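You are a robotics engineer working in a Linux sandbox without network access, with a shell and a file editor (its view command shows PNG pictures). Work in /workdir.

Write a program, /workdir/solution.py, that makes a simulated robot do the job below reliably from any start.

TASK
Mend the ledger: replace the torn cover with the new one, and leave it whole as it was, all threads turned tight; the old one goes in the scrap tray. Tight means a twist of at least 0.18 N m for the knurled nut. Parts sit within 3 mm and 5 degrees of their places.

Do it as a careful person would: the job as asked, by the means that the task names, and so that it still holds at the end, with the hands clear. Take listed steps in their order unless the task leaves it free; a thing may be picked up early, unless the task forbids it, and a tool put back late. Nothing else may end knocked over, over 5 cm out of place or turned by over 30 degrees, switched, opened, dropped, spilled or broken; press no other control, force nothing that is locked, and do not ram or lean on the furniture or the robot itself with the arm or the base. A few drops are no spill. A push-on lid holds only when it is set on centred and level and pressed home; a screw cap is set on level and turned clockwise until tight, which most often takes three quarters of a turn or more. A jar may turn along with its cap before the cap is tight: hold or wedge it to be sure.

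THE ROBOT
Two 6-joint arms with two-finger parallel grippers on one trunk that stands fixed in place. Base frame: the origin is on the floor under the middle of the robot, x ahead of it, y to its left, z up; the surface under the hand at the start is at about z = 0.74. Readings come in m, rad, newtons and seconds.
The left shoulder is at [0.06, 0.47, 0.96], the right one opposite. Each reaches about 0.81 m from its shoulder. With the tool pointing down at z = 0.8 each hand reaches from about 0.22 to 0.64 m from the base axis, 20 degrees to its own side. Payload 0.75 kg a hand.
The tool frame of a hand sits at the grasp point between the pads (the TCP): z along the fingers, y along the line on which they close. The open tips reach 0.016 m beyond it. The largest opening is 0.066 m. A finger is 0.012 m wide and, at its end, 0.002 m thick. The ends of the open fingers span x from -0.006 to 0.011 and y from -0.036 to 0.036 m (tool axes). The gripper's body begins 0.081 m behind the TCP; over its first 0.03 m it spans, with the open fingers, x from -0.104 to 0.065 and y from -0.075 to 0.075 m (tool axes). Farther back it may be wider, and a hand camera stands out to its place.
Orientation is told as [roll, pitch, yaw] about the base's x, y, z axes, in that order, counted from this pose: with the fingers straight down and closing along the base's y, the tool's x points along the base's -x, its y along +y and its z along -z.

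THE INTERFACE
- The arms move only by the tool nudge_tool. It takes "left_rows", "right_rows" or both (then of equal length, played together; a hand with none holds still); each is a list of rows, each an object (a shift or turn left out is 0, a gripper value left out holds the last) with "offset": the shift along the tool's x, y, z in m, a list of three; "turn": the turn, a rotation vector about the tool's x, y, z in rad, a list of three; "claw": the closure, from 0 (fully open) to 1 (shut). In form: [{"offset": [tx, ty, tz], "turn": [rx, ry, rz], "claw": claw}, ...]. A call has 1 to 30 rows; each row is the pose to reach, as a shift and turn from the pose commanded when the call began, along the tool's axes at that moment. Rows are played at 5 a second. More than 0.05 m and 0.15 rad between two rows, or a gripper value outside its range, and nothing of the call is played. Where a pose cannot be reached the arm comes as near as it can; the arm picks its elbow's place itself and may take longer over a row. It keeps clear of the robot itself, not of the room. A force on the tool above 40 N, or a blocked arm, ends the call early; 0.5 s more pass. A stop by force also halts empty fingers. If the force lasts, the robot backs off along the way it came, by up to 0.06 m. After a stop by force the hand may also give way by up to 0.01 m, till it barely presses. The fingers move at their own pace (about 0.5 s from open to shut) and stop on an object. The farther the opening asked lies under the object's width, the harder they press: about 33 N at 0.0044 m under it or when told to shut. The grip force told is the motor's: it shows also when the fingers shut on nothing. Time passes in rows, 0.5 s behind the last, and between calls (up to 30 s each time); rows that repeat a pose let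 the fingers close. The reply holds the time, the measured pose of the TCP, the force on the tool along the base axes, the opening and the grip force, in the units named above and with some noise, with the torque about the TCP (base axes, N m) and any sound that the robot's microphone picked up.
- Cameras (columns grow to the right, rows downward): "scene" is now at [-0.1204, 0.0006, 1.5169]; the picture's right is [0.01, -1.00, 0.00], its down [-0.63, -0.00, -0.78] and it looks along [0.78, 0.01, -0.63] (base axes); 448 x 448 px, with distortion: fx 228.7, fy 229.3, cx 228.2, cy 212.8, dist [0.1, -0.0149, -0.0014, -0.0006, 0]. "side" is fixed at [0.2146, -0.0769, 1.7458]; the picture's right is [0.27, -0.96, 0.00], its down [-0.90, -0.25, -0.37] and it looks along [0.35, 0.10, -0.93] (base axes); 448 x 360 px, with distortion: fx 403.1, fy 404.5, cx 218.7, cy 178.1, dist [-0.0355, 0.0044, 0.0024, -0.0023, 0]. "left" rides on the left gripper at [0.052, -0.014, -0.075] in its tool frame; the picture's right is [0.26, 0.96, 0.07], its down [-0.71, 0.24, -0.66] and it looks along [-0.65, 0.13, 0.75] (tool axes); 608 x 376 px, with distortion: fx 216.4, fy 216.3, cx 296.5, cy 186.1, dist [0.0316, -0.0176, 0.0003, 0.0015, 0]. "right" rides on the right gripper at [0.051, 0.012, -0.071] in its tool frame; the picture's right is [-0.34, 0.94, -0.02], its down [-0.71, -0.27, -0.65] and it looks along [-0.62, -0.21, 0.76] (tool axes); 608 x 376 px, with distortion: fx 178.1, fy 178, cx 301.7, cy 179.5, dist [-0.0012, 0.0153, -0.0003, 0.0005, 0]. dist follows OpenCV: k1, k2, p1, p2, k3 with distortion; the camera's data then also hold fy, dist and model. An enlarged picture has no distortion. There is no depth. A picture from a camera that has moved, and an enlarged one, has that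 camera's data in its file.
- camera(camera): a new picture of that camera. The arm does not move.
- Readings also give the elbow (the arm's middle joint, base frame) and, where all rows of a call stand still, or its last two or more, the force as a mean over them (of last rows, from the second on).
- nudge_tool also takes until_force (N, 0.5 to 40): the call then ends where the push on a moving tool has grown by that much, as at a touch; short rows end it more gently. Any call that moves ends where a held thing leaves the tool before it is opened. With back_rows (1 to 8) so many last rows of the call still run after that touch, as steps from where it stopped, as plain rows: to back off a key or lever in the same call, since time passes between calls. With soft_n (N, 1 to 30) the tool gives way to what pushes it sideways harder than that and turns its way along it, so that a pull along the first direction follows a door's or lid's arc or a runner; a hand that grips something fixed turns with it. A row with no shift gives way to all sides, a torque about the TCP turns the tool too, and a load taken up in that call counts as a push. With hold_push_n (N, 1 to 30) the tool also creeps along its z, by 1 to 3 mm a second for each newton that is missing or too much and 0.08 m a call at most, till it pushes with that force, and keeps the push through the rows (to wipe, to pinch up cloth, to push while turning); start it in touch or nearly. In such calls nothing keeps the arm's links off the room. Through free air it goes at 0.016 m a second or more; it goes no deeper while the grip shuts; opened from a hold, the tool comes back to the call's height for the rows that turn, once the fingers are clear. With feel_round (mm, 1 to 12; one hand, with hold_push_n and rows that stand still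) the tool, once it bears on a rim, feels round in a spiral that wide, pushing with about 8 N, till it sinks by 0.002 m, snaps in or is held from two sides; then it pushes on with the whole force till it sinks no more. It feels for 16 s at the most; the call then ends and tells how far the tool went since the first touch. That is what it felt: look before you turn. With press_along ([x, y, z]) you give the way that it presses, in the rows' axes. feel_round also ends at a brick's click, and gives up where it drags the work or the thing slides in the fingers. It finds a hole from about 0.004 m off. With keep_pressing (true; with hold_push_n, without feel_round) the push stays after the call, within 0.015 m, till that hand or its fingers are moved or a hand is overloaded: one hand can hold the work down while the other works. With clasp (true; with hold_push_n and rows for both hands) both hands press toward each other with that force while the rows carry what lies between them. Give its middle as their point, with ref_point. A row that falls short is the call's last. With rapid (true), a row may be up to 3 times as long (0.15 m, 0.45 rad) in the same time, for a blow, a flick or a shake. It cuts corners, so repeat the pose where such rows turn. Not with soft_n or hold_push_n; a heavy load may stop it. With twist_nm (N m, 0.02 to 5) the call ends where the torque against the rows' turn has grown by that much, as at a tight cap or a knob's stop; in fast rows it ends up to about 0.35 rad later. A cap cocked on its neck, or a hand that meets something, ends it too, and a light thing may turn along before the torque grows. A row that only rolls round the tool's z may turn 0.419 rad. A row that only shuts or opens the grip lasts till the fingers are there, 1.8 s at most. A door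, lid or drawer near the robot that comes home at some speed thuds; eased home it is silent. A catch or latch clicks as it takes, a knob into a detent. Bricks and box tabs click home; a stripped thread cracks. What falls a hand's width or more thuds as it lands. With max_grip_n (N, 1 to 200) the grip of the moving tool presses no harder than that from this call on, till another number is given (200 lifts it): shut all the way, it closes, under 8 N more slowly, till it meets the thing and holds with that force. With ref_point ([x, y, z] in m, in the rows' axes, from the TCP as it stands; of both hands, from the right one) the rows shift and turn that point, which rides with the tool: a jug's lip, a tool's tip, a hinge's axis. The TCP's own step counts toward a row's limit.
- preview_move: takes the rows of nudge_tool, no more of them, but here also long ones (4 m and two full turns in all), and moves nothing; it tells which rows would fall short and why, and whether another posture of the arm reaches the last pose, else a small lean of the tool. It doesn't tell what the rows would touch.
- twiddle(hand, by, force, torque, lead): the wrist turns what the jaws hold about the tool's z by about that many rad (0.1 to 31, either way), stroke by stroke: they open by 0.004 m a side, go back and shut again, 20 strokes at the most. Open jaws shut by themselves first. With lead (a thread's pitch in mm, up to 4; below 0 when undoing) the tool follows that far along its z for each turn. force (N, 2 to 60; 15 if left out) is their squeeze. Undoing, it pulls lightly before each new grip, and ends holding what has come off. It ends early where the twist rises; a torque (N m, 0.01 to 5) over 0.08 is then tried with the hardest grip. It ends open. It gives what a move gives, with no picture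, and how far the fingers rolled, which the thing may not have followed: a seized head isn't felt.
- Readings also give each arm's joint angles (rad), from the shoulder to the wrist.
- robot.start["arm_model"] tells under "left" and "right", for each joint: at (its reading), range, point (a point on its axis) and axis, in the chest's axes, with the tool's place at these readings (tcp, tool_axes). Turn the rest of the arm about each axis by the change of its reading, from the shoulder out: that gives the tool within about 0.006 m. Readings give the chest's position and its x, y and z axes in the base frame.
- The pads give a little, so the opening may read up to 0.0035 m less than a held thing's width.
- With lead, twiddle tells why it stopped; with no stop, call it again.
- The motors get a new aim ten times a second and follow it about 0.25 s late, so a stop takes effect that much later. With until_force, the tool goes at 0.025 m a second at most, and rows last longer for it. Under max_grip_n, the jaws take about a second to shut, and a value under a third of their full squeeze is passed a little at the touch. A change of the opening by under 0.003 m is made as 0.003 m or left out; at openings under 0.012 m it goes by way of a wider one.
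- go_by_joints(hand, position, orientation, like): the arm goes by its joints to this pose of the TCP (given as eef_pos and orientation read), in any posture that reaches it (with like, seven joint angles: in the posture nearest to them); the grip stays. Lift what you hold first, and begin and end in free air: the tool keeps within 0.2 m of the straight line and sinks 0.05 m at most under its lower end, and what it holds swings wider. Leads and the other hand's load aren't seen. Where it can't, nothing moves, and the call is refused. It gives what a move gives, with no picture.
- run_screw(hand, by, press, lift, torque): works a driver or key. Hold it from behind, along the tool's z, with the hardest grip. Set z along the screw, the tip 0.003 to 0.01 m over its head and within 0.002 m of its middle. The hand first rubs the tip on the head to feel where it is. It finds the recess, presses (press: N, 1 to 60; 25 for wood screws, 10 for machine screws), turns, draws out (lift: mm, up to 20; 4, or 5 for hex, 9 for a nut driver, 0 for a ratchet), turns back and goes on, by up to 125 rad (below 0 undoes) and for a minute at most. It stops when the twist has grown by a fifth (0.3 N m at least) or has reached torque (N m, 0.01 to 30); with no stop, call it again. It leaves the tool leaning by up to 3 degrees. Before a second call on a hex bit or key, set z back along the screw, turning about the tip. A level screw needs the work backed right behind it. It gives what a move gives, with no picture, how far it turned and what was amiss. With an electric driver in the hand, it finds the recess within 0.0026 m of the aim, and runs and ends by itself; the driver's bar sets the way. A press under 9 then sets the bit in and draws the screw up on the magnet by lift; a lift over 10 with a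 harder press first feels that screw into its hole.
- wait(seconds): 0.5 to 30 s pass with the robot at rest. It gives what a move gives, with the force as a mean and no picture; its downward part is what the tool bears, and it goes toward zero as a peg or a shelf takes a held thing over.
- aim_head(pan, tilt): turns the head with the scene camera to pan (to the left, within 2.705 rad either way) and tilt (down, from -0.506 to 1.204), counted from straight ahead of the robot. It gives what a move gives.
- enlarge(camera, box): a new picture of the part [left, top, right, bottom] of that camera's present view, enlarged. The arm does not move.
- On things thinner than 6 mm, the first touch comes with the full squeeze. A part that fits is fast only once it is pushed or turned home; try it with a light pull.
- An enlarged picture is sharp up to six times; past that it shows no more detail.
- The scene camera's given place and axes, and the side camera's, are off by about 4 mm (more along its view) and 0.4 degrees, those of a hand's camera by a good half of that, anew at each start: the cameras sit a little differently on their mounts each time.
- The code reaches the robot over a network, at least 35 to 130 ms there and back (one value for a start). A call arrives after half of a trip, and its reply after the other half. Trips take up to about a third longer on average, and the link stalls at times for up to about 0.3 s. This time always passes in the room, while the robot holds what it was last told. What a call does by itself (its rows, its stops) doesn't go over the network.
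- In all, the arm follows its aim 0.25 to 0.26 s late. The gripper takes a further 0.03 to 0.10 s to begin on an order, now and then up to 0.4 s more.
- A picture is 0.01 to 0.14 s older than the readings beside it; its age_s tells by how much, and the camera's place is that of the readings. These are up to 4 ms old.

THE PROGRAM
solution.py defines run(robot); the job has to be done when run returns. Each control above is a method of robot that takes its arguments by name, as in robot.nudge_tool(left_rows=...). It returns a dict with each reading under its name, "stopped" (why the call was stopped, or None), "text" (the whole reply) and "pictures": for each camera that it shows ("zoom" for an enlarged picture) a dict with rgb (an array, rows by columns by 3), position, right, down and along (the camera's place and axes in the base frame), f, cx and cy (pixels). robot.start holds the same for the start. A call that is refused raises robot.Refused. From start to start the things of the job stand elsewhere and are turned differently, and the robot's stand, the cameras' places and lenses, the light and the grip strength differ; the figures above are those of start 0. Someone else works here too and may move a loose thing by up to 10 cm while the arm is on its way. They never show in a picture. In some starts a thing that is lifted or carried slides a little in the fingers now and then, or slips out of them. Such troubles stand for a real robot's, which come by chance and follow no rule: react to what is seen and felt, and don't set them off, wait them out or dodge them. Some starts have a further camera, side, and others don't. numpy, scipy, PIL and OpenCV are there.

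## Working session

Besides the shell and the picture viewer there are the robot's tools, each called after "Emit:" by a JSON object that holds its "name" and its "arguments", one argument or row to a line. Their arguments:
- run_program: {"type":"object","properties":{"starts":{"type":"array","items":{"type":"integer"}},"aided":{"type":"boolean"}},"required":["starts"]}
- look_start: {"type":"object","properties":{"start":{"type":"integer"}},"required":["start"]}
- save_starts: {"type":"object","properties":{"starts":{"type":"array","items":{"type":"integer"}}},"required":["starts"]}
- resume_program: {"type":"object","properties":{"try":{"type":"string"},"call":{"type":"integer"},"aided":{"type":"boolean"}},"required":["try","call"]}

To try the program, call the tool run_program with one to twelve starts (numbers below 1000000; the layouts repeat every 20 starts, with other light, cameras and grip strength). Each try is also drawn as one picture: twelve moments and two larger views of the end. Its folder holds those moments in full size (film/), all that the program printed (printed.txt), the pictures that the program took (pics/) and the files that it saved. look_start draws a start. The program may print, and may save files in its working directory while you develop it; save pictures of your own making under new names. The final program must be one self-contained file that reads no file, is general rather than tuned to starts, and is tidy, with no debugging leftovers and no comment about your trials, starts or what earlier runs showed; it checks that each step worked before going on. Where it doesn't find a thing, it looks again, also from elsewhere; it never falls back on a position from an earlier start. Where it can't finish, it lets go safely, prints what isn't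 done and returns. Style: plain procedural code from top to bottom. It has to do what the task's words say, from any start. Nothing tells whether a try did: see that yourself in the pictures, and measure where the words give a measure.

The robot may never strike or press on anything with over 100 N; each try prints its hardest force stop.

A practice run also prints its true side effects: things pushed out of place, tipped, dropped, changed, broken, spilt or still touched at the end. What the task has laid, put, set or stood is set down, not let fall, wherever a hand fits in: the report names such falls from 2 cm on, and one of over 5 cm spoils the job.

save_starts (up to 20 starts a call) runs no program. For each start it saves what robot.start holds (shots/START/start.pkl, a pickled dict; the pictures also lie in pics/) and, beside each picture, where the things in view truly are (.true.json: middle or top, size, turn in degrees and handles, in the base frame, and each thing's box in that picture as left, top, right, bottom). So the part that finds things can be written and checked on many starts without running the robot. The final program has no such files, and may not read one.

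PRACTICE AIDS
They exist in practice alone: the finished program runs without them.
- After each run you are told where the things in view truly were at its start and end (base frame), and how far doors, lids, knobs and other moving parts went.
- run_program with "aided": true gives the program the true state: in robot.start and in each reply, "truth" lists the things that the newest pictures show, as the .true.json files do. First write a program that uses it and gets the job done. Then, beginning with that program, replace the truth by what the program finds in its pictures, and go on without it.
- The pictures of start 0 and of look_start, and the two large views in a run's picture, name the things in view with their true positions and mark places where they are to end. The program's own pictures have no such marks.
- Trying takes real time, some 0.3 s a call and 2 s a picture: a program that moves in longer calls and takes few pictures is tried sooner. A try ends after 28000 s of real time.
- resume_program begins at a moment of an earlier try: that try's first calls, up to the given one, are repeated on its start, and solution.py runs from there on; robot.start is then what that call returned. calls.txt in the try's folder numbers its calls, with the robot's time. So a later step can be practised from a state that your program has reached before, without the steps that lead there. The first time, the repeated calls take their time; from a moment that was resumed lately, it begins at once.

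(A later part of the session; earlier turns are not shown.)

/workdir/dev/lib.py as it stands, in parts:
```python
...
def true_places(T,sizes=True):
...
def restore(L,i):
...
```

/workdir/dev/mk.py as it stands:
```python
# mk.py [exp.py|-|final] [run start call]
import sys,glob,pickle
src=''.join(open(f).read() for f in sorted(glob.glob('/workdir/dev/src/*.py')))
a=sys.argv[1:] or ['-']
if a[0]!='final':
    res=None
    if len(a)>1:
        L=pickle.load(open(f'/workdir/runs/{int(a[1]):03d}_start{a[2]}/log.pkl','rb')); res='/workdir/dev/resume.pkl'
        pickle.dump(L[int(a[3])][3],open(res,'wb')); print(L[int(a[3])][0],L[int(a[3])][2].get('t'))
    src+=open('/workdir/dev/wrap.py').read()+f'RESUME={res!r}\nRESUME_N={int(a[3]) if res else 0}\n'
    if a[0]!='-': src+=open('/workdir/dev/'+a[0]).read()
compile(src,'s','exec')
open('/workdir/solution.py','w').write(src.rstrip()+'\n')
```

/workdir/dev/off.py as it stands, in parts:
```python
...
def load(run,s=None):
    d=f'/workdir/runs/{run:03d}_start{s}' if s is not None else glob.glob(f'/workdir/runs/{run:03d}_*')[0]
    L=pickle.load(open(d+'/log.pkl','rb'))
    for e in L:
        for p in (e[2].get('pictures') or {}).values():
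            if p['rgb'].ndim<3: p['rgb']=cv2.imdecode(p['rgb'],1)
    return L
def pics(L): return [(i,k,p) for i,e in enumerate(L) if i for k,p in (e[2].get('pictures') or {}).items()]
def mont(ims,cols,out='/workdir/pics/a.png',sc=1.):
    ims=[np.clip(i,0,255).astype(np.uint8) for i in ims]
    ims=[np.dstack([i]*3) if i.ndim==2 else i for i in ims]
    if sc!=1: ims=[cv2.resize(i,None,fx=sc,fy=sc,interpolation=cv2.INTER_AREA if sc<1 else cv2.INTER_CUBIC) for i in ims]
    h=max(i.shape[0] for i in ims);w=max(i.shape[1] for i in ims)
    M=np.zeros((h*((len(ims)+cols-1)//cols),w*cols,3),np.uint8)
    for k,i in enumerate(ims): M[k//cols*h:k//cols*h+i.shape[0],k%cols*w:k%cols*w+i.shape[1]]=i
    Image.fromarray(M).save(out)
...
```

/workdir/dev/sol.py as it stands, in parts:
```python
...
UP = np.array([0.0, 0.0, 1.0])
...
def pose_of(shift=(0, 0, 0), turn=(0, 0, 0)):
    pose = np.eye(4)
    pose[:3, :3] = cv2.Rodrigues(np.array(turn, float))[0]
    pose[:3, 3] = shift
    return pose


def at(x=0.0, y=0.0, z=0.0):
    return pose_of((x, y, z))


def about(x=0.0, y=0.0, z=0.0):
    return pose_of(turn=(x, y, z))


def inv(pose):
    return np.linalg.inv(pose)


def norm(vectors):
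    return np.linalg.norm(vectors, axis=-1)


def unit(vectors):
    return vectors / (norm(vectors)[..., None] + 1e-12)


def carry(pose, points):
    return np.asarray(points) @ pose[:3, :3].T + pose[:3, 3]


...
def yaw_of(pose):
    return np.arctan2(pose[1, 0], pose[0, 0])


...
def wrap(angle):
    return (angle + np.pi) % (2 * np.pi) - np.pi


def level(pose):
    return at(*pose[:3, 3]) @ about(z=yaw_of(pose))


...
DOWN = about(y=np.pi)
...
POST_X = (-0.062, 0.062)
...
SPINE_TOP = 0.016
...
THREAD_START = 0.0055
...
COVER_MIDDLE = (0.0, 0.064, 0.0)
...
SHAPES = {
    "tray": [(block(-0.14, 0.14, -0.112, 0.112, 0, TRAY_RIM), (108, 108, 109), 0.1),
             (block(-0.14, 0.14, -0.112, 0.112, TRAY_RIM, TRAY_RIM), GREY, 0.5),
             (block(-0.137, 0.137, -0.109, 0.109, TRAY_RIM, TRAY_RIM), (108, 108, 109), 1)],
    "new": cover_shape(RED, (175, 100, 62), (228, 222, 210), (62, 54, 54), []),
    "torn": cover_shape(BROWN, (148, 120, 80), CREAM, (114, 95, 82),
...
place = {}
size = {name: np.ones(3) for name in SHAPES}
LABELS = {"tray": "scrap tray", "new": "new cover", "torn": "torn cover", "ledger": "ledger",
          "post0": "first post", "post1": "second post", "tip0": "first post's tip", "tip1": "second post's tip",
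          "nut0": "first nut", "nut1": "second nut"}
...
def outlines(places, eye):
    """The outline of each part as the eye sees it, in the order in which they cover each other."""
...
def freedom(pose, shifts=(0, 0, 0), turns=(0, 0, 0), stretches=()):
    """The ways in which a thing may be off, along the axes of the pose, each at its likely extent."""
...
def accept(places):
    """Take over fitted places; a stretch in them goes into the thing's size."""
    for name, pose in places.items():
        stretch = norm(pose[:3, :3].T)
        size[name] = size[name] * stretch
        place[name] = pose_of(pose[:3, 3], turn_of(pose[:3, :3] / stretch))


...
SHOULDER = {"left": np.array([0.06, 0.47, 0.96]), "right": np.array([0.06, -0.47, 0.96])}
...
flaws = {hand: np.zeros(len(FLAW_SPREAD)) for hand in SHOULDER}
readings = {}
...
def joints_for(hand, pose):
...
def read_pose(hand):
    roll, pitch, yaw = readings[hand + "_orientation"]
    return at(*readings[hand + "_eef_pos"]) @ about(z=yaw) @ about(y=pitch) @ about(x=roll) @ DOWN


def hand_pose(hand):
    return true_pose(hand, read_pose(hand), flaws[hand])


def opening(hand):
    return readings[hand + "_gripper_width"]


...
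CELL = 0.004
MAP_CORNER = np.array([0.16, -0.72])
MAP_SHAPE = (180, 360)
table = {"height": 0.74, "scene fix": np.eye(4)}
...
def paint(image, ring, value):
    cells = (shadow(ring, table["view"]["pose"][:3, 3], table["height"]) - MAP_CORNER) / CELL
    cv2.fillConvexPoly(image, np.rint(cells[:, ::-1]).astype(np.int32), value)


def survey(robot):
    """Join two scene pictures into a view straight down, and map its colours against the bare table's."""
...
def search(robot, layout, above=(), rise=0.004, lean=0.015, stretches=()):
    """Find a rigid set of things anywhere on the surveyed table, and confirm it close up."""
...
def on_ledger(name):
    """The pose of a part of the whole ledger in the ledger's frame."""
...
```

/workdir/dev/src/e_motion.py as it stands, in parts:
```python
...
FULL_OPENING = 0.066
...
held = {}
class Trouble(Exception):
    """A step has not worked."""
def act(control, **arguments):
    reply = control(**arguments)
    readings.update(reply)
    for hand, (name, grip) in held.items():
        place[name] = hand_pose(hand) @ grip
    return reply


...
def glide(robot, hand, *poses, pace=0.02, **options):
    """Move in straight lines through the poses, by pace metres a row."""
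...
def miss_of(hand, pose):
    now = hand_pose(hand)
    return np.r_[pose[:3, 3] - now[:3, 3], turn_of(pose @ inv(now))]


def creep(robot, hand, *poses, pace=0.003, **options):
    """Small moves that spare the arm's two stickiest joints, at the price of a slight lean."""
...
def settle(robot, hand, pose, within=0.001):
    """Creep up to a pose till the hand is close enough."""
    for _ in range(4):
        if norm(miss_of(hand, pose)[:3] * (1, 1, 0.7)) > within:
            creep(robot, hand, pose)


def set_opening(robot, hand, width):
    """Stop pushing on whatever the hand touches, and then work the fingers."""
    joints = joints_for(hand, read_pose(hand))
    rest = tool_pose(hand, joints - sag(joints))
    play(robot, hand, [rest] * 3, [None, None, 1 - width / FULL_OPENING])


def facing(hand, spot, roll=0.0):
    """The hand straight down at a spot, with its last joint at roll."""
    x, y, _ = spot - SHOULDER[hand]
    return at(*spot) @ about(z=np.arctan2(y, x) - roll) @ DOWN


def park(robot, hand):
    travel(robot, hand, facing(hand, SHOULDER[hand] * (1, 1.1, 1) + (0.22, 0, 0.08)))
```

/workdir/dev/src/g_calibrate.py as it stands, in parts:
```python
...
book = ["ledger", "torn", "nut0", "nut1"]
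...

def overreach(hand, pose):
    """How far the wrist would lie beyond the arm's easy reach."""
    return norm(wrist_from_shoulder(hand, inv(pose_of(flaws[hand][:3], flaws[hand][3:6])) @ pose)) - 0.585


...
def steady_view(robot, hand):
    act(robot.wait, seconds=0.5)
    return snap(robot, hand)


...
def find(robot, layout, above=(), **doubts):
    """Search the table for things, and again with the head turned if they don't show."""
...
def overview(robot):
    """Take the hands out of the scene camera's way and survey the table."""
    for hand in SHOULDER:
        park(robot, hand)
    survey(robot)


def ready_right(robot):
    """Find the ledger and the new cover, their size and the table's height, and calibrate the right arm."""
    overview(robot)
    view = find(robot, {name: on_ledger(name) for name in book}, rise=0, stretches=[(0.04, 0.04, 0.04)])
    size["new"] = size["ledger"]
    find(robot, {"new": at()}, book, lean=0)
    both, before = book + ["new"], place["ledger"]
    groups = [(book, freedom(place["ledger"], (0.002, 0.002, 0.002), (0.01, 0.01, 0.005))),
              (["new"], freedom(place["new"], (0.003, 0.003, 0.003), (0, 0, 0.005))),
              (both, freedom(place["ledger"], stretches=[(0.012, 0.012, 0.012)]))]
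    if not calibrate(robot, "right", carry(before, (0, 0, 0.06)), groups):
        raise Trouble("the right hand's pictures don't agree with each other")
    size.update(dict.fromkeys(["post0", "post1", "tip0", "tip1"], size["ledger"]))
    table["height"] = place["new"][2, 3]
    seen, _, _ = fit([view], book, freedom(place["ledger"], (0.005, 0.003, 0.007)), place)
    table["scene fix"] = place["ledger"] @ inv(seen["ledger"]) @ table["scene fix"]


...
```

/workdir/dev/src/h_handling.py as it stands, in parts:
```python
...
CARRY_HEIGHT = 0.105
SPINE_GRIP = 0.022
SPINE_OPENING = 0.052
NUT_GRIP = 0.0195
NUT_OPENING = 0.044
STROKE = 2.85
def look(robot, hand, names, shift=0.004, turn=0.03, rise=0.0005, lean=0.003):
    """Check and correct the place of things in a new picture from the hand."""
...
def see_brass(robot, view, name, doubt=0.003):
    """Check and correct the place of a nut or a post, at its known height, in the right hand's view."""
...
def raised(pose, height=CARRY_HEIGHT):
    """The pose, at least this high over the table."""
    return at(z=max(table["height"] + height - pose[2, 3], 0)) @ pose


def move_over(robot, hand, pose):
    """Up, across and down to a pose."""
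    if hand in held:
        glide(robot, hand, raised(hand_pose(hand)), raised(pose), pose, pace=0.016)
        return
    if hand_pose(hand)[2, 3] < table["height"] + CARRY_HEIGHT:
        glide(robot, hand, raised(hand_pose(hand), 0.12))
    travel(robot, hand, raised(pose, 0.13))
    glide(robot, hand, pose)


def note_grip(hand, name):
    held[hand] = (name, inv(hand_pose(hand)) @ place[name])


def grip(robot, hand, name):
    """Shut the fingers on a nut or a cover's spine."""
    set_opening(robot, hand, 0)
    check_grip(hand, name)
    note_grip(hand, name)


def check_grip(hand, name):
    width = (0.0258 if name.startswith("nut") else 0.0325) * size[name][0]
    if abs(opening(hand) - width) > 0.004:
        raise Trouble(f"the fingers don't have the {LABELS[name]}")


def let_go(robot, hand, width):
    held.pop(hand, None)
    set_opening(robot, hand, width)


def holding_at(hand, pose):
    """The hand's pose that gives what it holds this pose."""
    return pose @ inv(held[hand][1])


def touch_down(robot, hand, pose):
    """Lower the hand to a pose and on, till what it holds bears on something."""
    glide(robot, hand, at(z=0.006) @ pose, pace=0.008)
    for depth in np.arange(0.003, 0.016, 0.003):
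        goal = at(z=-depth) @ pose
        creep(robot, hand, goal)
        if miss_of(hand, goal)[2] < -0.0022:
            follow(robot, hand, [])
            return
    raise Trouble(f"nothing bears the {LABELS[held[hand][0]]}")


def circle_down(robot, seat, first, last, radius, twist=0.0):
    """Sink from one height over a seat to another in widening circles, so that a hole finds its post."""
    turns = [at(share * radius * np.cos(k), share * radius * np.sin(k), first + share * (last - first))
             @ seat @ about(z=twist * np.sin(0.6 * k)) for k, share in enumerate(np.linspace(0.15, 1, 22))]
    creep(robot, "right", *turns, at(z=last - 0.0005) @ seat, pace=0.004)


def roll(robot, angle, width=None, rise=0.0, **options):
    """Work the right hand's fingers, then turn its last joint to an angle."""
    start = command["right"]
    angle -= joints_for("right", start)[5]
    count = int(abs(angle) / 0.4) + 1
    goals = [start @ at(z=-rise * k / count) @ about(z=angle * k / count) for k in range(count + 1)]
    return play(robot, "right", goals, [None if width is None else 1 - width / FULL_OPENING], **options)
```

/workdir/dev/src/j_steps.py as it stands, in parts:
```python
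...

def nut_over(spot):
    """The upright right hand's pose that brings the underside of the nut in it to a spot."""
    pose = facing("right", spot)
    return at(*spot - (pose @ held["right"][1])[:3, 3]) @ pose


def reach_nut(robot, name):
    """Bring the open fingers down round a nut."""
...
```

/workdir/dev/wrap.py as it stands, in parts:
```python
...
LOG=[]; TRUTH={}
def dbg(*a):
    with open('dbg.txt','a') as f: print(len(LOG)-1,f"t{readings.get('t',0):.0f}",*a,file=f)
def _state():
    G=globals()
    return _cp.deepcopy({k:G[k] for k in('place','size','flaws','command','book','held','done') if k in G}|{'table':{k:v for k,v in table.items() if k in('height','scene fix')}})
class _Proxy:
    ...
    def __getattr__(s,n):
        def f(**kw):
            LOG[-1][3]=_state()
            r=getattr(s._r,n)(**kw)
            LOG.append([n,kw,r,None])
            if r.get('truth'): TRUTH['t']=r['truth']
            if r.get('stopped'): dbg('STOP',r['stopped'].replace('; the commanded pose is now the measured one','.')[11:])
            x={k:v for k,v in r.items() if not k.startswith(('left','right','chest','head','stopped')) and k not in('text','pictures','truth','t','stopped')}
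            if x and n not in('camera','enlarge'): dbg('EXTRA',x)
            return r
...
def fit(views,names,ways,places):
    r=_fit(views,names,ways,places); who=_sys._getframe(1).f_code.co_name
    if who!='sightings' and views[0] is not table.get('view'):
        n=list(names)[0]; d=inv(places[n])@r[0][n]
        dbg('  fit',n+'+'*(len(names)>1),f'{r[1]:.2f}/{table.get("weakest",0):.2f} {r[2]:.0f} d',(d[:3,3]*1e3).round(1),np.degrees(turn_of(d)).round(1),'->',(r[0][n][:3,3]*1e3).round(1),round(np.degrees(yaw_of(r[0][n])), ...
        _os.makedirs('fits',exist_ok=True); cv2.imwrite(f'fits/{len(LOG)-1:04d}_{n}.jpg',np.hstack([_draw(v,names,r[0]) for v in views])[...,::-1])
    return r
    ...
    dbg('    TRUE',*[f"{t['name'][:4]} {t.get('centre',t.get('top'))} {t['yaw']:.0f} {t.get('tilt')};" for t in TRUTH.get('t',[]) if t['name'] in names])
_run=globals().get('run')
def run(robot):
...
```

```bash
cd /workdir/dev
cat > src/i_room.py <<'E'


# ---------------------------------------------------------------- room on the table

def footprint(name, pose):
    """Points spread over a thing's underside."""
    corners = SHAPES[name][0][0] * size[name]
    xs, ys, _ = np.linspace(corners.min(0), corners.max(0), 2 + int(np.ptp(corners) / 0.022)).T
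    return carry(pose, [(x, y, 0) for x in xs for y in ys])


def gap_to(name, pose, points):
    """How far points lie from a thing's footprint; below zero inside it."""
    corners = SHAPES[name][0][0][:, :2] * size[name][:2]
    local = (points[..., :2] - pose[:2, 3]) @ level(pose)[:2, :2]
    beyond = np.maximum(corners.min(0) - local, local - corners.max(0))
    return norm(np.maximum(beyond, 0)) + np.minimum(beyond.max(-1), 0)


def map_room():
    """Map how far each spot is from the table's edge and from foreign things, and from these alone."""
    known = np.zeros(MAP_SHAPE, np.uint8)
    for _, ring, _, _ in outlines(place, table["view"]["pose"][:3, 3]):
        paint(known, ring, 1)
    free = cv2.morphologyEx(table["bare"] | cv2.dilate(known, np.ones((9, 9))), cv2.MORPH_CLOSE, np.ones((5, 5)))
    before = np.uint8(np.cumsum(table["top"], 0) < 4)
    table["room"] = CELL * cv2.distanceTransform(free & table["top"], cv2.DIST_L2, 5)
    table["headroom"] = CELL * cv2.distanceTransform(free | before, cv2.DIST_L2, 5)


def mapped(key, points):
    cells = np.clip(np.rint((points[..., :2] - MAP_CORNER) / CELL), 0, np.subtract(MAP_SHAPE, 1)).astype(int)
    return table[key][cells[..., 0], cells[..., 1]]


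def on_table(pose):
    return at(z=table["height"] - pose[2, 3]) @ level(pose)


def free_pose(hand, name, others, reach):
    """The nearest pose at which a thing lies on the table, within reach and at given gaps from the others."""
    middle = footprint(name, at()).mean(0)
    handles = [(0, 0, 0)] if name.startswith("nut") else [(x * size[name][0], 0, 0) for x in POST_X]
    steps = 0.03 * np.sinh(np.linspace(-3, 3, 51))
    shifts = np.stack(np.meshgrid(steps, steps, 0), -1).reshape(-1, 1, 3)
    found = []
    for yaw in np.linspace(-0.42, 0.42, 13):
        pose = on_table(place[name]) @ at(*middle) @ about(z=yaw) @ at(*-middle)
        body, grips = footprint(name, pose) + shifts, carry(pose, handles) + shifts
        margins = [mapped("room", body.mean(1, keepdims=True)) - 0.06 - middle[1] / 2,
                   mapped("headroom", body) - 0.02, mapped("headroom", grips) - 0.12,
                   reach - reach_of(hand, grips), reach_of(hand, grips) - 0.25]
        margins += [gap_to(other, there, body) - gap for other, there, gap in others]
        lack = np.maximum(-np.transpose([margin.min(1) for margin in margins]), 0)
        cost = 30 * norm(lack) + np.hypot(norm(shifts[:, 0]), 0.1 * yaw)
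        found.append((cost.min(), at(*shifts[cost.argmin(), 0]) @ pose))
    return min(found, key=lambda entry: entry[0])[1]


def lay_aside(robot, hand, *kept_free):
    """Set what a hand holds down on the nearest free spot."""
    name = held[hand][0]
    nut = name.startswith("nut")
    others = [(other, place[other], 0.05 if nut or other.startswith("nut") else 0.015) for other in place if other != name]
    spot = free_pose(hand, name, others + list(kept_free), 0.53 if nut else 0.59)
    pose = nut_over(spot[:3, 3]) if nut else holding_at(hand, spot)
    move_over(robot, hand, at(z=0.02) @ pose)
    touch_down(robot, hand, pose)
    let_go(robot, hand, NUT_OPENING)
    place[name] = on_table(place[name])
E
python - <<'E'
import re
s=open('src/g_calibrate.py').read()
s=s.replace('''def overreach(hand, pose):''','''def reach_of(hand, points):
    """How far points lie from a shoulder, seen from above."""
    return norm((points - carry(pose_of(flaws[hand][:3], flaws[hand][3:6]), SHOULDER[hand]))[..., :2])


def overreach(hand, pose):''')
open('src/g_calibrate.py','w').write(s)

s=open('src/e_motion.py').read()
s=s.replace("[None, None, 1 - width / FULL_OPENING])","[None, None, 1 - width / FULL_OPENING], max_grip_n=200)")
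open('src/e_motion.py','w').write(s)

s=open('src/h_handling.py').read()
s=s.replace("def roll(robot, angle, width=None, rise=0.0, **options):","def roll(robot, angle, width=None, rise=0.0, pace=0.4, **options):")
s=s.replace("count = int(abs(angle) / 0.4) + 1","count = int(abs(angle) / pace) + 1")
s=s.replace('''def touch_down(''','''def nut_over(spot):
    """The upright right hand's pose that brings the underside of the nut in it to a spot."""
    pose = facing("right", spot)
    return at(*spot - (pose @ held["right"][1])[:3, 3]) @ pose


def touch_down(''')
s=s.replace("SPINE_OPENING = 0.052","SPINE_OPENING = 0.047")
open('src/h_handling.py','w').write(s)
E
git init -q . 2>/dev/null; mv src/j_steps.py old_j_steps.py
cat > src/j_nuts.py <<'E'


# ---------------------------------------------------------------- the nuts

TIGHT = 0.22


def reach_nut(robot, name):
    """Bring the open fingers down round a nut."""
    set_opening(robot, "right", NUT_OPENING)
    move_over(robot, "right", facing("right", place[name][:3, 3] + 0.05 * UP))
    see_brass(robot, steady_view(robot, "right"), name, 0.004)
    pose = facing("right", place[name][:3, 3] + NUT_GRIP * UP)
    glide(robot, "right", at(z=0.02) @ pose, at(z=0.003) @ pose, pace=0.008)
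    settle(robot, "right", pose, 0.0008)


def unscrew(robot, index):
    """Undo a nut and lift it off its post."""
    name, post = f"nut{index}", f"tip{index}"
    reach_nut(robot, name)
    for stroke in range(12):
        roll(robot, STROKE, NUT_OPENING)
        roll(robot, -STROKE, 0, rise=0.001 * (stroke < 5))
        check_grip("right", name)
        if stroke >= 6:
            low = hand_pose("right")
            creep(robot, "right", at(z=0.01) @ low)
            if miss_of("right", low)[2] < -0.007:
                break
            creep(robot, "right", low)
    else:
        raise Trouble(f"the {LABELS[name]} doesn't come off")
    book[book.index(name)] = post
    place[post] = level(place[name])
    held["right"] = (name, at(z=low[2, 3] - place[post][2, 3] - THREAD_START) @ DOWN)
    glide(robot, "right", raised(hand_pose("right")), pace=0.008)
    roll(robot, 0)


def take_nut_off(robot, index):
    if f"nut{index}" in book:
        unscrew(robot, index)
        lay_aside(robot, "right")


def set_nut_on(robot, index):
    """Fetch a nut and set it over the plain tip of its post."""
    name, post = f"nut{index}", f"tip{index}"
    reach_nut(robot, name)
    grip(robot, "right", name)
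    for _ in range(5):
        move_over(robot, "right", nut_over(place[post][:3, 3] + 0.05 * UP))
        see_brass(robot, steady_view(robot, "right"), post, 0.004)
        beside = place[post][:3, 3] - 0.4 * POST_X[index] * place["ledger"][:3, 0]
        glide(robot, "right", nut_over(beside + 0.02 * UP))
        touch_down(robot, "right", nut_over(beside))
        place[name] = at(*place[name][:2, 3], beside[2])
        note_grip("right", name)
        glide(robot, "right", nut_over(beside + 0.02 * UP), nut_over(place[post][:3, 3] + 0.05 * UP), pace=0.01)
        view = steady_view(robot, "right")
        see_brass(robot, view, name, 0.002)
        note_grip("right", name)
        see_brass(robot, view, post)
        seat = nut_over(place[post][:3, 3] + THREAD_START * UP)
        glide(robot, "right", at(z=0.01) @ seat, pace=0.008)
        settle(robot, "right", at(z=0.008) @ seat)
        circle_down(robot, seat, 0.0045, 0.0015, 0.003)
        creep(robot, "right", at(z=-0.002) @ hand_pose("right"))
        if miss_of("right", seat)[2] > -0.002:
            let_go(robot, "right", NUT_OPENING)
            book[book.index(post)] = name
            del place[post]
            return
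    raise Trouble(f"the {LABELS[name]} doesn't go on its post")


def spin_down(robot, name):
    """Spin a nut on with a light grip till it resists."""
    reach_nut(robot, name)
    for stroke in range(10):
        roll(robot, -STROKE, NUT_OPENING)
        if roll(robot, STROKE, 0, -0.001 * (stroke < 4), 0.4 if stroke < 5 else 0.1, twist_nm=0.07, max_grip_n=14):
            let_go(robot, "right", NUT_OPENING)
            place[name] = at(*place[name][:2, 3], (place["ledger"] @ on_ledger(name))[2, 3])
            return
        check_grip("right", name)
    raise Trouble(f"the {LABELS[name]} doesn't take the thread")


def tighten(robot, name):
    """Turn a seated nut on slowly with the hardest grip; tells whether the twist rose to tight."""
    reach_nut(robot, name)
    roll(robot, -0.4)
    tight = roll(robot, 0.3, 0, pace=0.025, twist_nm=TIGHT)
    roll(robot, joints_for("right", read_pose("right"))[5] + 0.08, pace=0.02)
    check_grip("right", name)
    let_go(robot, "right", NUT_OPENING)
    return tight


def put_nut_on(robot, index):
    name = f"nut{index}"
    if name not in book:
        set_nut_on(robot, index)
    for _ in range(3):
        spin_down(robot, name)
        if tighten(robot, name):
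            return
    raise Trouble(f"the {LABELS[name]} doesn't get tight")
E
cat > src/k_covers.py <<'E'


# ---------------------------------------------------------------- the covers

END_GRIP = 0.082
END_PITCH = 0.5
FINGER_ROOM = 0.062
NUT_REACH = 0.58


def spine_grasp(hand, name, back=0.0, pitch=0.0):
    """A hand's pose across a cover's spine, back from its middle; the left hand comes from the other end."""
    return place[name] @ about(z=np.pi * (hand == "left")) @ at(-back, 0, SPINE_GRIP) @ about(y=-pitch) @ DOWN


def easy_grasp(name):
    """The right hand's plainest grasp on a spine that is in reach and has room beside the ledger, or None."""
    backs = [0.0] if name in book else [0.0, 0.025, -0.025, 0.05, -0.05, END_GRIP]
    for back, pitch in sorted(((back, pitch) for back in backs for pitch in (0, 0.15, 0.3, END_PITCH)),
                              key=lambda grasp: abs(grasp[0]) + 0.2 * grasp[1]):
        pose = spine_grasp("right", name, back, pitch)
        roomy = name in book or gap_to("ledger", place["ledger"], pose[:3, 3]) > FINGER_ROOM
        if roomy and overreach("right", at(z=0.07) @ pose) < 0:
            return back, pitch
    return None


def take_cover(robot, hand, name, back, pitch, **doubts):
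    set_opening(robot, hand, SPINE_OPENING)
    move_over(robot, hand, spine_grasp(hand, name, back, pitch) @ at(z=-0.07))
    look(robot, hand, book if name in book else [name], **doubts)
    pose = spine_grasp(hand, name, back, pitch)
    seen = place[name]
    glide(robot, hand, pose @ at(z=-0.03), pose @ at(z=-0.002), pace=0.008)
    settle(robot, hand, pose, 0.0015)
    grip(robot, hand, name)
    held[hand] = (name, inv(hand_pose(hand)) @ seen)


def see_cover_held(robot, hand):
    """See how a cover lies in the fingers."""
    name = held[hand][0]
    view = steady_view(robot, hand)
    for wider in (1, 3):
        ways = freedom(hand_pose(hand) @ at(z=0.01), (0.003, 0.001, 0.002), (0.02, 0.04, 0.02))
        places, share, _ = fit([view], [name], np.multiply(ways, wider), place)
        if share > 0.5:
            accept(places)
            note_grip(hand, name)
            return view
    raise Trouble(f"the {LABELS[name]} has shifted in the fingers")


def tipped(pose, angle):
    """The pose of a cover or of the ledger with its spine raised about the free edge."""
    width = 0.144 * size["ledger"][1]
    return pose @ at(y=width) @ about(x=-angle) @ at(y=-width)


def shift_ledger(robot, goal):
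    """Ease the ledger's spine off the table and drag it to a pose."""
    cover = book[1]
    grasp = easy_grasp(cover)
    if grasp is None:
        raise Trouble("the ledger is out of reach")
    take_cover(robot, "right", cover, *grasp)
    first, last, down = (holding_at("right", pose @ on_ledger(cover)) for pose in
                         (tipped(on_table(place["ledger"]), 0.06), tipped(goal, 0.06), tipped(goal, 0.01)))
    del held["right"]
    glide(robot, "right", first, pace=0.003, push=6 * UP)
    glide(robot, "right", last, pace=0.004, push=6 * UP + 2 * unit(last[:3, 3] - first[:3, 3]))
    glide(robot, "right", down, pace=0.003)
    let_go(robot, "right", SPINE_OPENING)


def fetch_new_cover(robot, grasp, kept_free):
    """Draw the new cover out from under the ledger, if it lies there, and lay it down in easy reach."""
    take_cover(robot, "right", "new", *grasp)
    first = last = on_table(place["new"])
    while gap_to("ledger", place["ledger"], footprint("new", last)).min() < 0.01:
        last = last @ at(y=-0.005)
    if last is not first:
        glide(robot, "right", *(holding_at("right", tipped(pose, 0.26)) for pose in (first, last)), pace=0.008)
    lay_aside(robot, "right", kept_free)


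def make_room(robot):
    """Get the new cover clear of the ledger, and both within the right hand's reach."""
    for _ in range(7):
        take_stock(robot)
        tray = ("tray", place["tray"], 0.005)
        far = max(reach_of("right", place[nut][:3, 3]) for nut in book[2:]) > NUT_REACH
        goal = free_pose("right", "ledger", [tray], NUT_REACH - 0.01) if far else place["ledger"]
        body = footprint("new", place["new"])
        gap = min(gap_to("ledger", pose, body).min() for pose in (place["ledger"], goal))
        grasp = easy_grasp("new")
        if grasp is None:
            fingers = ("tip0", place["new"], FINGER_ROOM + 0.002)
            shift_ledger(robot, free_pose("right", "ledger", [tray, fingers], 0.65))
        elif gap < 0.004 or grasp != (0, 0):
            fetch_new_cover(robot, grasp, ("ledger", goal, 0.02))
        elif far:
            shift_ledger(robot, goal)
        else:
            return
    raise Trouble("the ledger and the new cover don't come apart and within reach")


def hand_over(robot):
    """Lift the torn cover with the right hand and pass it to the left."""
    take_cover(robot, "right", "torn", END_GRIP, END_PITCH)
    if "torn" in book:
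        book[:] = ["ledger", "post0", "post1"]
        for index in (0, 1):
            place[f"post{index}"] = place.pop(f"tip{index}")
    glide(robot, "right", at(z=0.05) @ hand_pose("right"), pace=0.005)
    see_cover_held(robot, "right")
    meeting = at(0.48, 0, table["height"] + 0.085) @ about(z=np.pi / 2)
    move_over(robot, "right", holding_at("right", meeting))
    take_cover(robot, "left", "torn", END_GRIP, END_PITCH, rise=0.004, lean=0.02)
    let_go(robot, "right", SPINE_OPENING)
    glide(robot, "right", hand_pose("right") @ at(z=-0.07))
    park(robot, "right")


def scrap_torn_cover(robot):
    """Take the torn cover off and lay it in the tray."""
    hand_over(robot)
    see_cover_held(robot, "left")
    tray = place["tray"]
    turn = about(z=np.pi * (tray[:3, 0] @ (tray[:3, 3] - SHOULDER["left"]) > 0))
    spare = 0.218 * size["tray"][1] - 0.16 * size["torn"][1]
    inside = turn @ at(0, np.clip(0.036 - spare / 2, 0, spare / 2 - 0.007) - 0.064 * size["torn"][1], 0.004)
    move_over(robot, "left", holding_at("left", tray @ inside @ at(0.03, 0.11, 0.08)))
    look(robot, "left", ["tray"])
    see_cover_held(robot, "left")
    pose = holding_at("left", place["tray"] @ inside)
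    glide(robot, "left", at(z=0.075) @ pose, at(z=0.045) @ pose, pace=0.012)
    touch_down(robot, "left", pose)
    let_go(robot, "left", opening("left") + 0.007)
    withdraw(robot, "left")
    park(robot, "left")


def fit_new_cover(robot):
    """Lower the new cover over the two posts."""
    posts = ["post0", "post1"]
    set_opening(robot, "right", FULL_OPENING)
    for post in posts:
        move_over(robot, "right", facing("right", place[post][:3, 3] + 0.06 * UP))
        see_brass(robot, steady_view(robot, "right"), post, 0.005)
    first, last = (place[post][:3, 3] for post in posts)
    bed = at(*(first + last) / 2 - SPINE_TOP * size["new"][0] * UP) @ about(z=np.arctan2(*(last - first)[1::-1]))
    place["ledger"] = bed @ inv(on_ledger("new"))
    take_cover(robot, "right", "new", 0, 0)
    for _ in range(4):
        move_over(robot, "right", holding_at("right", bed @ at(-0.04, 0.038, 0.045)))
        before = place["post0"][:3, 3]
        see_brass(robot, see_cover_held(robot, "right"), "post0")
        bed = at(*place["post0"][:3, 3] - before) @ bed
        seat = holding_at("right", bed)
        glide(robot, "right", at(z=0.04) @ seat, at(z=0.033) @ seat, pace=0.008)
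        settle(robot, "right", at(z=0.031) @ seat)
        circle_down(robot, seat, 0.027, 0.0225, 0.003, 0.012)
        creep(robot, "right", at(z=-0.008) @ hand_pose("right"))
        if miss_of("right", seat)[2] > -0.018:
            break
    else:
        raise Trouble("the new cover doesn't go over the posts")
    touch_down(robot, "right", at(*-miss_of("right", seat)[:2]) @ seat)
    if miss_of("right", seat)[2] < -0.003:
        raise Trouble("the new cover sticks on the posts")
    let_go(robot, "right", SPINE_OPENING)
    book[:] = ["ledger", "new", "tip0", "tip1"]
    del place["post0"], place["post1"]
    place.update({name: on_table(place["new"]) @ on_ledger(name) for name in book})
E
cat > src/l_job.py <<'E'


# ---------------------------------------------------------------- the job

def take_stock(robot):
    """See afresh where all the things are."""
    overview(robot)
    find(robot, {name: on_ledger(name) for name in book}, rise=0.001, lean=0.005)
    for name in ("new", "tray"):
        if name not in book:
            find(robot, {name: at()}, book, rise=0, lean=0)
    perched = "new" not in book and gap_to("ledger", place["ledger"], footprint("new", place["new"])).min() < -0.004
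    place.update({name: tipped(on_table(place["ledger"]), 0.024 * perched) @ on_ledger(name) for name in book})
    map_room()


STEPS = [("finding the ledger and the new cover", ready_right), ("finding the scrap tray", ready_left),
         ("making room", make_room),
         ("taking the first nut off", take_nut_off, 0), ("taking the second nut off", take_nut_off, 1),
         ("scrapping the torn cover", scrap_torn_cover), ("fitting the new cover", fit_new_cover),
         ("screwing the first nut tight", put_nut_on, 0), ("screwing the second nut tight", put_nut_on, 1)]


def run(robot):
    readings.update(robot.start)
    act(robot.aim_head, pan=0, tilt=0.9)
    for _, step, *arguments in STEPS:
        step(robot, *arguments)
    overview(robot)
E
python - <<'E'
s=open('src/e_motion.py').read()
s=s.replace('''def park(robot, hand):
''','''def withdraw(robot, hand):
    """Lift a hand clear of everything on the table."""
    low = table["height"] + 0.12 - hand_pose(hand)[2, 3]
    if low > 0.015:
        glide(robot, hand, at(z=low) @ hand_pose(hand), pace=0.012)


def park(robot, hand):
    withdraw(robot, hand)
''')
open('src/e_motion.py','w').write(s)
s=open('src/k_covers.py').read()
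s=s.replace('''    withdraw(robot, "left")
''','')
open('src/k_covers.py','w').write(s)
s=open('src/h_handling.py').read()
s=s.replace('''    if hand_pose(hand)[2, 3] < table["height"] + CARRY_HEIGHT:
        glide(robot, hand, raised(hand_pose(hand), 0.12))
''','''    withdraw(robot, hand)
''')
open('src/h_handling.py','w').write(s)

s=open('wrap.py').read()
s=s.replace("LOG.append([n,kw,r,None])","r['who']='>'.join(f.name for f in _tb.extract_stack() if f.name in _NAMES); LOG.append([n,kw,dict(r),None]); del r['who']")
s=s.replace("_run=globals().get('run')",'''_NAMES={k for k,v in globals().items() if callable(v) and not k.startswith('_')}-{'run','act','play','follow'}
def _traced(f):
    def g(robot,*a,**k):
        dbg('STEP',f.__name__,*[x for x in a if isinstance(x,(int,str))],*[f'{(x[:2,3]*1e3).round()} {np.degrees(yaw_of(x)):.0f}' for x in a if isinstance(x,np.ndarray) and x.ndim==2],*[x for x in a if isinstance(x,tuple) and len(x)==2])
        return f(robot,*a,**k)
    return g
for _n in ('shift_ledger','fetch_new_cover','spin_down','tighten','lay_aside','regain','right_nut'):
    if _n in globals(): globals()[_n]=_traced(globals()[_n])
STEPS[:]=[(s[0],_traced(s[1]),*s[2:]) for s in STEPS]
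Trouble.__init__=lambda s,m: dbg('TROUBLE',m,'>'.join(f.name for f in _tb.extract_stack() if f.name in _NAMES))
_run=globals().get('run')''')
open('wrap.py','w').write(s)
E
cat > v.py <<'E'
# v.py run start first last : print calls
from lib import *
r,s,a,b=map(int,sys.argv[1:5]); L=load(r,s); pat=sys.argv[5] if len(sys.argv)>5 else ''
import re
last={}
for i in range(a,min(b+1,len(L))):
    n,kw,rep,_=L[i]
    if n=='old': continue
    restore(L,i); who=rep.get('who','')
    h='left' if 'left_rows' in kw or kw.get('hand')=='left' else 'right'
    if n in('nudge_tool','go_by_joints') and re.search(pat,who):
        H=hand_pose(h)
        print(i,'>'.join(who.split('>')[-2:]),h[0],(H[:3,3]*1e3).round(1),'F',np.round(rep[h+'_ft_force']).astype(int),'Mz',rep[h+'_moment'][2],'w',round(rep[h+'_gripper_width']*1e3,1),'STOP' if rep['stopped'] else '')
    k=0; out=[]
    for t in rep.get('truth') or []:
        if t['name'] in('back board','new cover','torn cover','knurled nut') or (t['name']=='scrap tray' and 'top' in t):
            c=np.r_[np.array(t.get('centre',t.get('top')))*1e3,0 if 'nut' in t['name'] else t['yaw'],t.get('tilt') or 0]
            if not any(abs(c-o).max()<2.5 for o in last.get(t['name'],[])):
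                last[t['name']]=(last.get(t['name'],[])+[c])[-3 if 'nut' in t['name'] else -1:]; out.append(f"{t['name'][:4]} {c.round().astype(int)}")
    if out: print('   ',i,'TRUE',*out)
E
python mk.py - && cat > t7.py <<'E'
# offline: make_room decisions from the true layouts
from lib import *
from t5 import *
E
cat t5.py | head -50
```

```text
from lib import *
BOOK=['torn','ledger','nut0','nut1']
class Fake:
    def __init__(s,P): s.P=P; s.next=0
    def camera(s,camera): return {'pictures':{'scene':s.P[0][2]}}
    def enlarge(s,camera,box): s.n+=1; return {'pictures':{'zoom':s.P[s.next or s.n][2]}}
ims=[]
for s in [int(a) for a in sys.argv[1:]] or list(range(20))+[22,25]:
    L=load(4 if s<10 else 9,s); P=pics(L); T=true_places(L[P[0][0]][2]['truth']); S0=dict(size)
    for n in size: size[n]=np.ones(3)
    place.clear(); r=Fake(P); r.n=0; survey(r); o=f'{s}'; t=time.time()
    for k,n in((3,'torn'),(4,'new'),(5,'tray')):
        r.next=k; r.n=0
        if k==3: v=search(r,{n:on_ledger(n) for n in BOOK},rise=0,stretches=[(.04,)*3]); size['new']=size['torn']
        if k==4: v=search(r,{'new':at()},BOOK,lean=0)
        if k==5: v=search(r,{'tray':at()},BOOK+['new'],0,0,[(.04,0,0),(0,.04,0)])
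        if v: d=inv(T[n])@place[n]; o+=f' | {r.n} h{hue_error([n],place):.2f} {(d[:3,3]*1e3).round(0)} {np.degrees(turn_of(d)[2]).round(1)} {(size[n]/S0[n]).round(3)[:1+(k==5)]}'
        else: o+=' | FAIL'; place.update({m:T[m] for m in (BOOK if k==3 else [n])})
    ims.append((table['map']*150+128+(table['bare']&table['top'])[...,None]*np.array([0,60,0])-60*(table['top']==0)[...,None])[::-1,::-1])
    print(o,round(time.time()-t))
mont(ims[:20],4)
```

```bash
cd /workdir/dev && cat > t7.py <<'E'
# offline: make_room decisions from the true layouts
from lib import *
class Fake:
    def __init__(s,P): s.P=P; s.n=0
    def camera(s,camera): return {'pictures':{'scene':s.P[0][2]}}
    def enlarge(s,camera,box): s.n+=1; return {'pictures':{'zoom':s.P[s.n][2]}}
out=[]
def desc(n,a,b): return f"{n} {((footprint(n,b).mean(0)-footprint(n,a).mean(0))[:2]*1e3).round().astype(int)} {np.degrees(wrap(yaw_of(b)-yaw_of(a))):.0f}"
def shift(robot,goal):
    out.append(desc('ledger',place['ledger'],goal)+str(easy_grasp('torn'))); place.update({n:goal@on_ledger(n) for n in book})
def aside(name,*kept):
    nut=name.startswith('nut')
    others = [(other, place[other], 0.05 if nut or other.startswith("nut") else 0.015) for other in place if other != name]
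    spot = free_pose('right', name, others + list(kept), 0.53 if nut else 0.59)
    out.append(desc(name,place[name],spot)); place[name]=spot
sol.shift_ledger=shift; sol.take_stock=lambda r:None; sol.fetch_new_cover=lambda r,g,k:(aside('new',k),out.append(str(g)))
ims=[]
for s in [int(a) for a in sys.argv[1:]] or list(range(20)):
    L=load(4 if s<10 else 9,s); P=pics(L); T=true_places(L[P[0][0]][2]['truth'])
    place.clear(); place.update(T); table['height']=T['new'][2,3]; survey(Fake(P)); map_room(); out.clear(); t=time.time()
    try: make_room(None)
    except Trouble as e: out.append(str(e))
    print(s,*out,round(time.time()-t,1)); aside('nut0'); aside('nut1')
    im=np.clip(table['map']*150+128+(table['headroom']<.12)[...,None]*np.array([50,0,0])+(table['room']<.06)[...,None]*np.array([0,0,50]),0,255).astype(np.uint8).copy()
    for n in('ledger','new','nut0','nut1','tray'):
        cv2.polylines(im,[cv2.convexHull(np.int32((footprint(n,place[n])[:,:2]-MAP_CORNER)/CELL)[:,::-1].copy())],True,(0,255,255) if n=='new' else (255,255,0))
    ims.append(im[::-1,::-1][10:,50:])
mont(ims[:20],5)
E
python t7.py
```

```text
0 new [  0 -78] -4 (0.0, 0) ledger [-28 -19] -20(0.0, 0) 4.4
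1 new [  0 -52] 0 (0.0, 0) 2.9
2 new [-164  236] 24 (-0.025, 0) ledger [ 15 -28] 4(0.0, 0) 3.4
3 new [  60 -113] -8 (0.0, 0) ledger [-11  -4] -8(0.0, 0) 4.5
4 new [   7 -128] -8 (0.0, 0) 2.7
5 ledger [-4 39] 4(0.0, 0) new [  11 -128] 8 (0.0, 0) ledger [-7 -7] -4(0.0, 0) 5.5
6 new [   0 -145] -12 (0.0, 0) ledger [  15 -100] -16(0.0, 0) 3.7
7 0.0
8 new [   4 -128] 0 (0.0, 0) 2.9
9 0.0
10 new [   0 -128] 12 (-0.025, 0) 2.5
11 new [  0 -60] -8 (0.0, 0) ledger [-33 -15] -20(0.0, 0.15) 4.5
12 ledger [-4 -7] -4(0.0, 0) 0.6
13 ledger [-7 -7] -4(0.0, 0) 0.6
14 new [ -15 -128] -4 (0.082, 0) 2.2
15 new [-28 -88] 0 (0.0, 0) 2.8
16 new [  0 -45] -12 (0.0, 0) 3.1
17 new [-28 -28] -24 (0.025, 0) ledger [-11 -15] -8(0.0, 0) 4.1
18 new [ -19 -100] 16 (0.0, 0) 2.6
19 ledger [-19 -28] -16(0.0, 0.15) 0.7
```

View /workdir/pics/a.png

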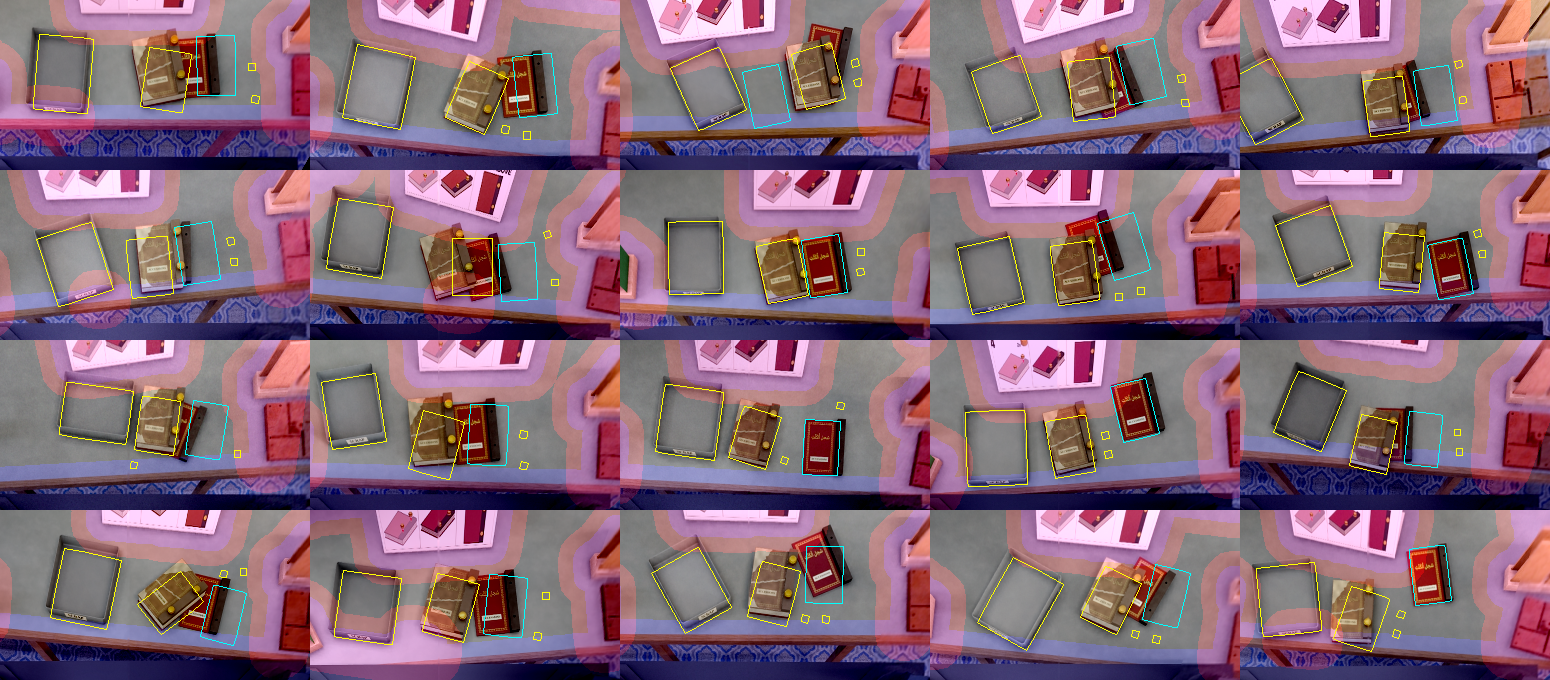

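```bash
cd /workdir/dev && python - <<'E'
s=open('src/i_room.py').read()
s=s.replace('''    handles = [(0, 0, 0)] if name.startswith("nut") else [(x * size[name][0], 0, 0) for x in POST_X]
''','''    handles = [(x * size[name][0] * (name == "ledger"), 0, 0) for x in POST_X]
''')
s=s.replace('''- 0.06 - middle[1] / 2,
                   mapped("headroom", body) - 0.02, mapped("headroom", grips) - 0.12,''','''- 0.06,
                   mapped("headroom", body) - 0.01, mapped("headroom", grips) - 0.115,''')
s=s.replace("0.53 if nut else 0.59)","0.53 if nut else 0.55)")
open('src/i_room.py','w').write(s)
s=open('src/k_covers.py').read()
a=s.index('def easy_grasp'); b=s.index('def take_cover')
s=s[:a]+'''def easy_grasp(name):
    """The right hand's plainest grasp on a loose cover that is in reach and has room beside the ledger, or None."""
    grasps = [(back, pitch) for back in (0.0, 0.025, -0.025, 0.05, -0.05) for pitch in PITCHES]
    for grasp in sorted(grasps, key=lambda grasp: abs(grasp[0]) + 0.2 * grasp[1]):
        pose = spine_grasp("right", place[name], *grasp)
        if gap_to("ledger", place["ledger"], pose[:3, 3]) > FINGER_ROOM and overreach("right", raised(pose)) < 0:
            return grasp
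    return None


'''+s[b:]
s=s.replace('def spine_grasp(hand, name, back=0.0, pitch=0.0):','def spine_grasp(hand, cover, back, pitch):').replace('return place[name] @ about(z=np.pi * (hand','return cover @ about(z=np.pi * (hand').replace('spine_grasp(hand, name, back, pitch)','spine_grasp(hand, place[name], back, pitch)')
s=s.replace('END_PITCH = 0.5\n','END_PITCH = 0.5\nPITCHES = (0.0, 0.15, 0.3, END_PITCH)\n')
s=s.replace('''    grasp = easy_grasp(cover)
    if grasp is None:
        raise Trouble("the ledger is out of reach")
    take_cover(robot, "right", cover, *grasp)
''','''    ends = place[cover], goal @ on_ledger(cover)
    pitches = [pitch for pitch in PITCHES
               if all(overreach("right", at(z=0.06) @ spine_grasp("right", end, 0, pitch)) < 0 for end in ends)]
    if not pitches:
        raise Trouble("the ledger is out of reach")
    take_cover(robot, "right", cover, 0, pitches[0])
''')
open('src/k_covers.py','w').write(s)
s=open('src/l_job.py').read()
s=s.replace('''STEPS = [''','''def put_ledger_back(robot):
    """Return the ledger to where it lay, if the work has taken it away from there."""
    for _ in range(3):
        take_stock(robot)
        off = inv(table["home"] @ at(*COVER_MIDDLE)) @ place["ledger"] @ at(*COVER_MIDDLE)
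        if norm(off[:2, 3]) < 0.025 and abs(yaw_of(off)) < 0.25:
            return
        shift_ledger(robot, table["home"])
    raise Trouble("the ledger doesn't go back to its place")


STEPS = [''').replace('put_nut_on, 1)]','put_nut_on, 1),\n         ("putting the ledger back in its place", put_ledger_back)]')
open('src/l_job.py','w').write(s)
s=open('src/g_calibrate.py').read()
s=s.replace('''    table["height"] = place["new"][2, 3]
''','''    table["height"] = place["new"][2, 3]
    table["home"] = on_table(place["ledger"])
''')
open('src/g_calibrate.py','w').write(s)
s=open('wrap.py').read().replace("('height','scene fix')","('height','scene fix','home')"); open('wrap.py','w').write(s)
s=open('t7.py').read().replace("+str(easy_grasp('torn'))","").replace("0.59","0.55"); open('t7.py','w').write(s)
E
python t7.py; python mk.py -
```

```text
0 new [  0 -78] 0 (0.0, 0.0) ledger [-28 -19] -20 4.9
1 new [  0 -52] 0 (0.0, 0.0) 3.1
2 new [-145  236] 20 (-0.025, 0.0) ledger [ 15 -33] 4 3.8
3 new [  60 -113] -8 (0.0, 0.0) ledger [-11  -4] -8 4.7
4 new [   7 -128] -8 (0.0, 0.0) 2.8
5 ledger [-4 39] 4 new [  11 -128] 8 (0.0, 0.0) ledger [-7 -7] -4 6.1
6 new [   7 -113] 0 (0.0, 0.0) ledger [ 11 -68] 0 4.2
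7 0.0
8 new [   4 -128] 0 (0.0, 0.0) 3.2
9 0.0
10 new [   0 -128] 12 (-0.025, 0.0) 2.7
11 new [  0 -60] -8 (0.0, 0.0) ledger [-33 -15] -20 4.6
12 ledger [-4 -7] -4 0.7
13 ledger [-7 -7] -4 0.7
14 ledger [ 0 11] 4 new [ -24 -113] -4 (0.0, 0.0) 3.2
15 new [-28 -88] 0 (0.0, 0.0) 2.7
16 new [  0 -45] -12 (0.0, 0.0) 3.1
17 new [-19 -28] -16 (0.025, 0.0) ledger [-11 -15] -8 4.1
18 new [ -19 -100] 16 (0.0, 0.0) 2.7
19 ledger [-19 -28] -16 0.7
```

```bash
cd /workdir/dev && python - <<'E'
s=open('src/i_room.py').read()
s=s.replace('''mapped("headroom", grips) - 0.115,''','''mapped("headroom", grips) - 0.1,''')
s=s.replace('''        margins += [gap_to(other, there, body) - gap for other, there, gap in others]
''','''        for other, there, gap in others:
            margins += [gap_to(other, there, body) - gap, gap_to(other, there, grips) - FINGER_ROOM - 0.006]
''')
s=s.replace('''0.05 if nut or other.startswith("nut") else 0.015''','''0.05 if other.startswith("nut") else 0.015''')
s=s.replace('''    nut = name.startswith("nut")
''','').replace("0.53 if nut else 0.55","0.54").replace("if nut else holding_at",'if name.startswith("nut") else holding_at')
s=s.replace('''
def footprint(''','''
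FINGER_ROOM = 0.062


def footprint(''')
open('src/i_room.py','w').write(s)
s=open('src/k_covers.py').read().replace('FINGER_ROOM = 0.062\n',''); open('src/k_covers.py','w').write(s)
s=open('t7.py').read().replace("0.53 if nut else 0.55","0.54").replace("nut or other","other"); open('t7.py','w').write(s)
E
python t7.py 2 5 6 14; python mk.py -
```

```text
2 new [-236  266] -16 (-0.025, 0.0) 2.7
5 ledger [-4 39] 4 new [  11 -128] 8 (0.0, 0.0) ledger [-7 -7] -4 5.7
6 new [ 33 -88] -4 (0.0, 0.0) ledger [  7 -52] -4 3.9
14 ledger [ 0 11] 4 new [ -24 -113] -4 (0.0, 0.0) 3.0
```

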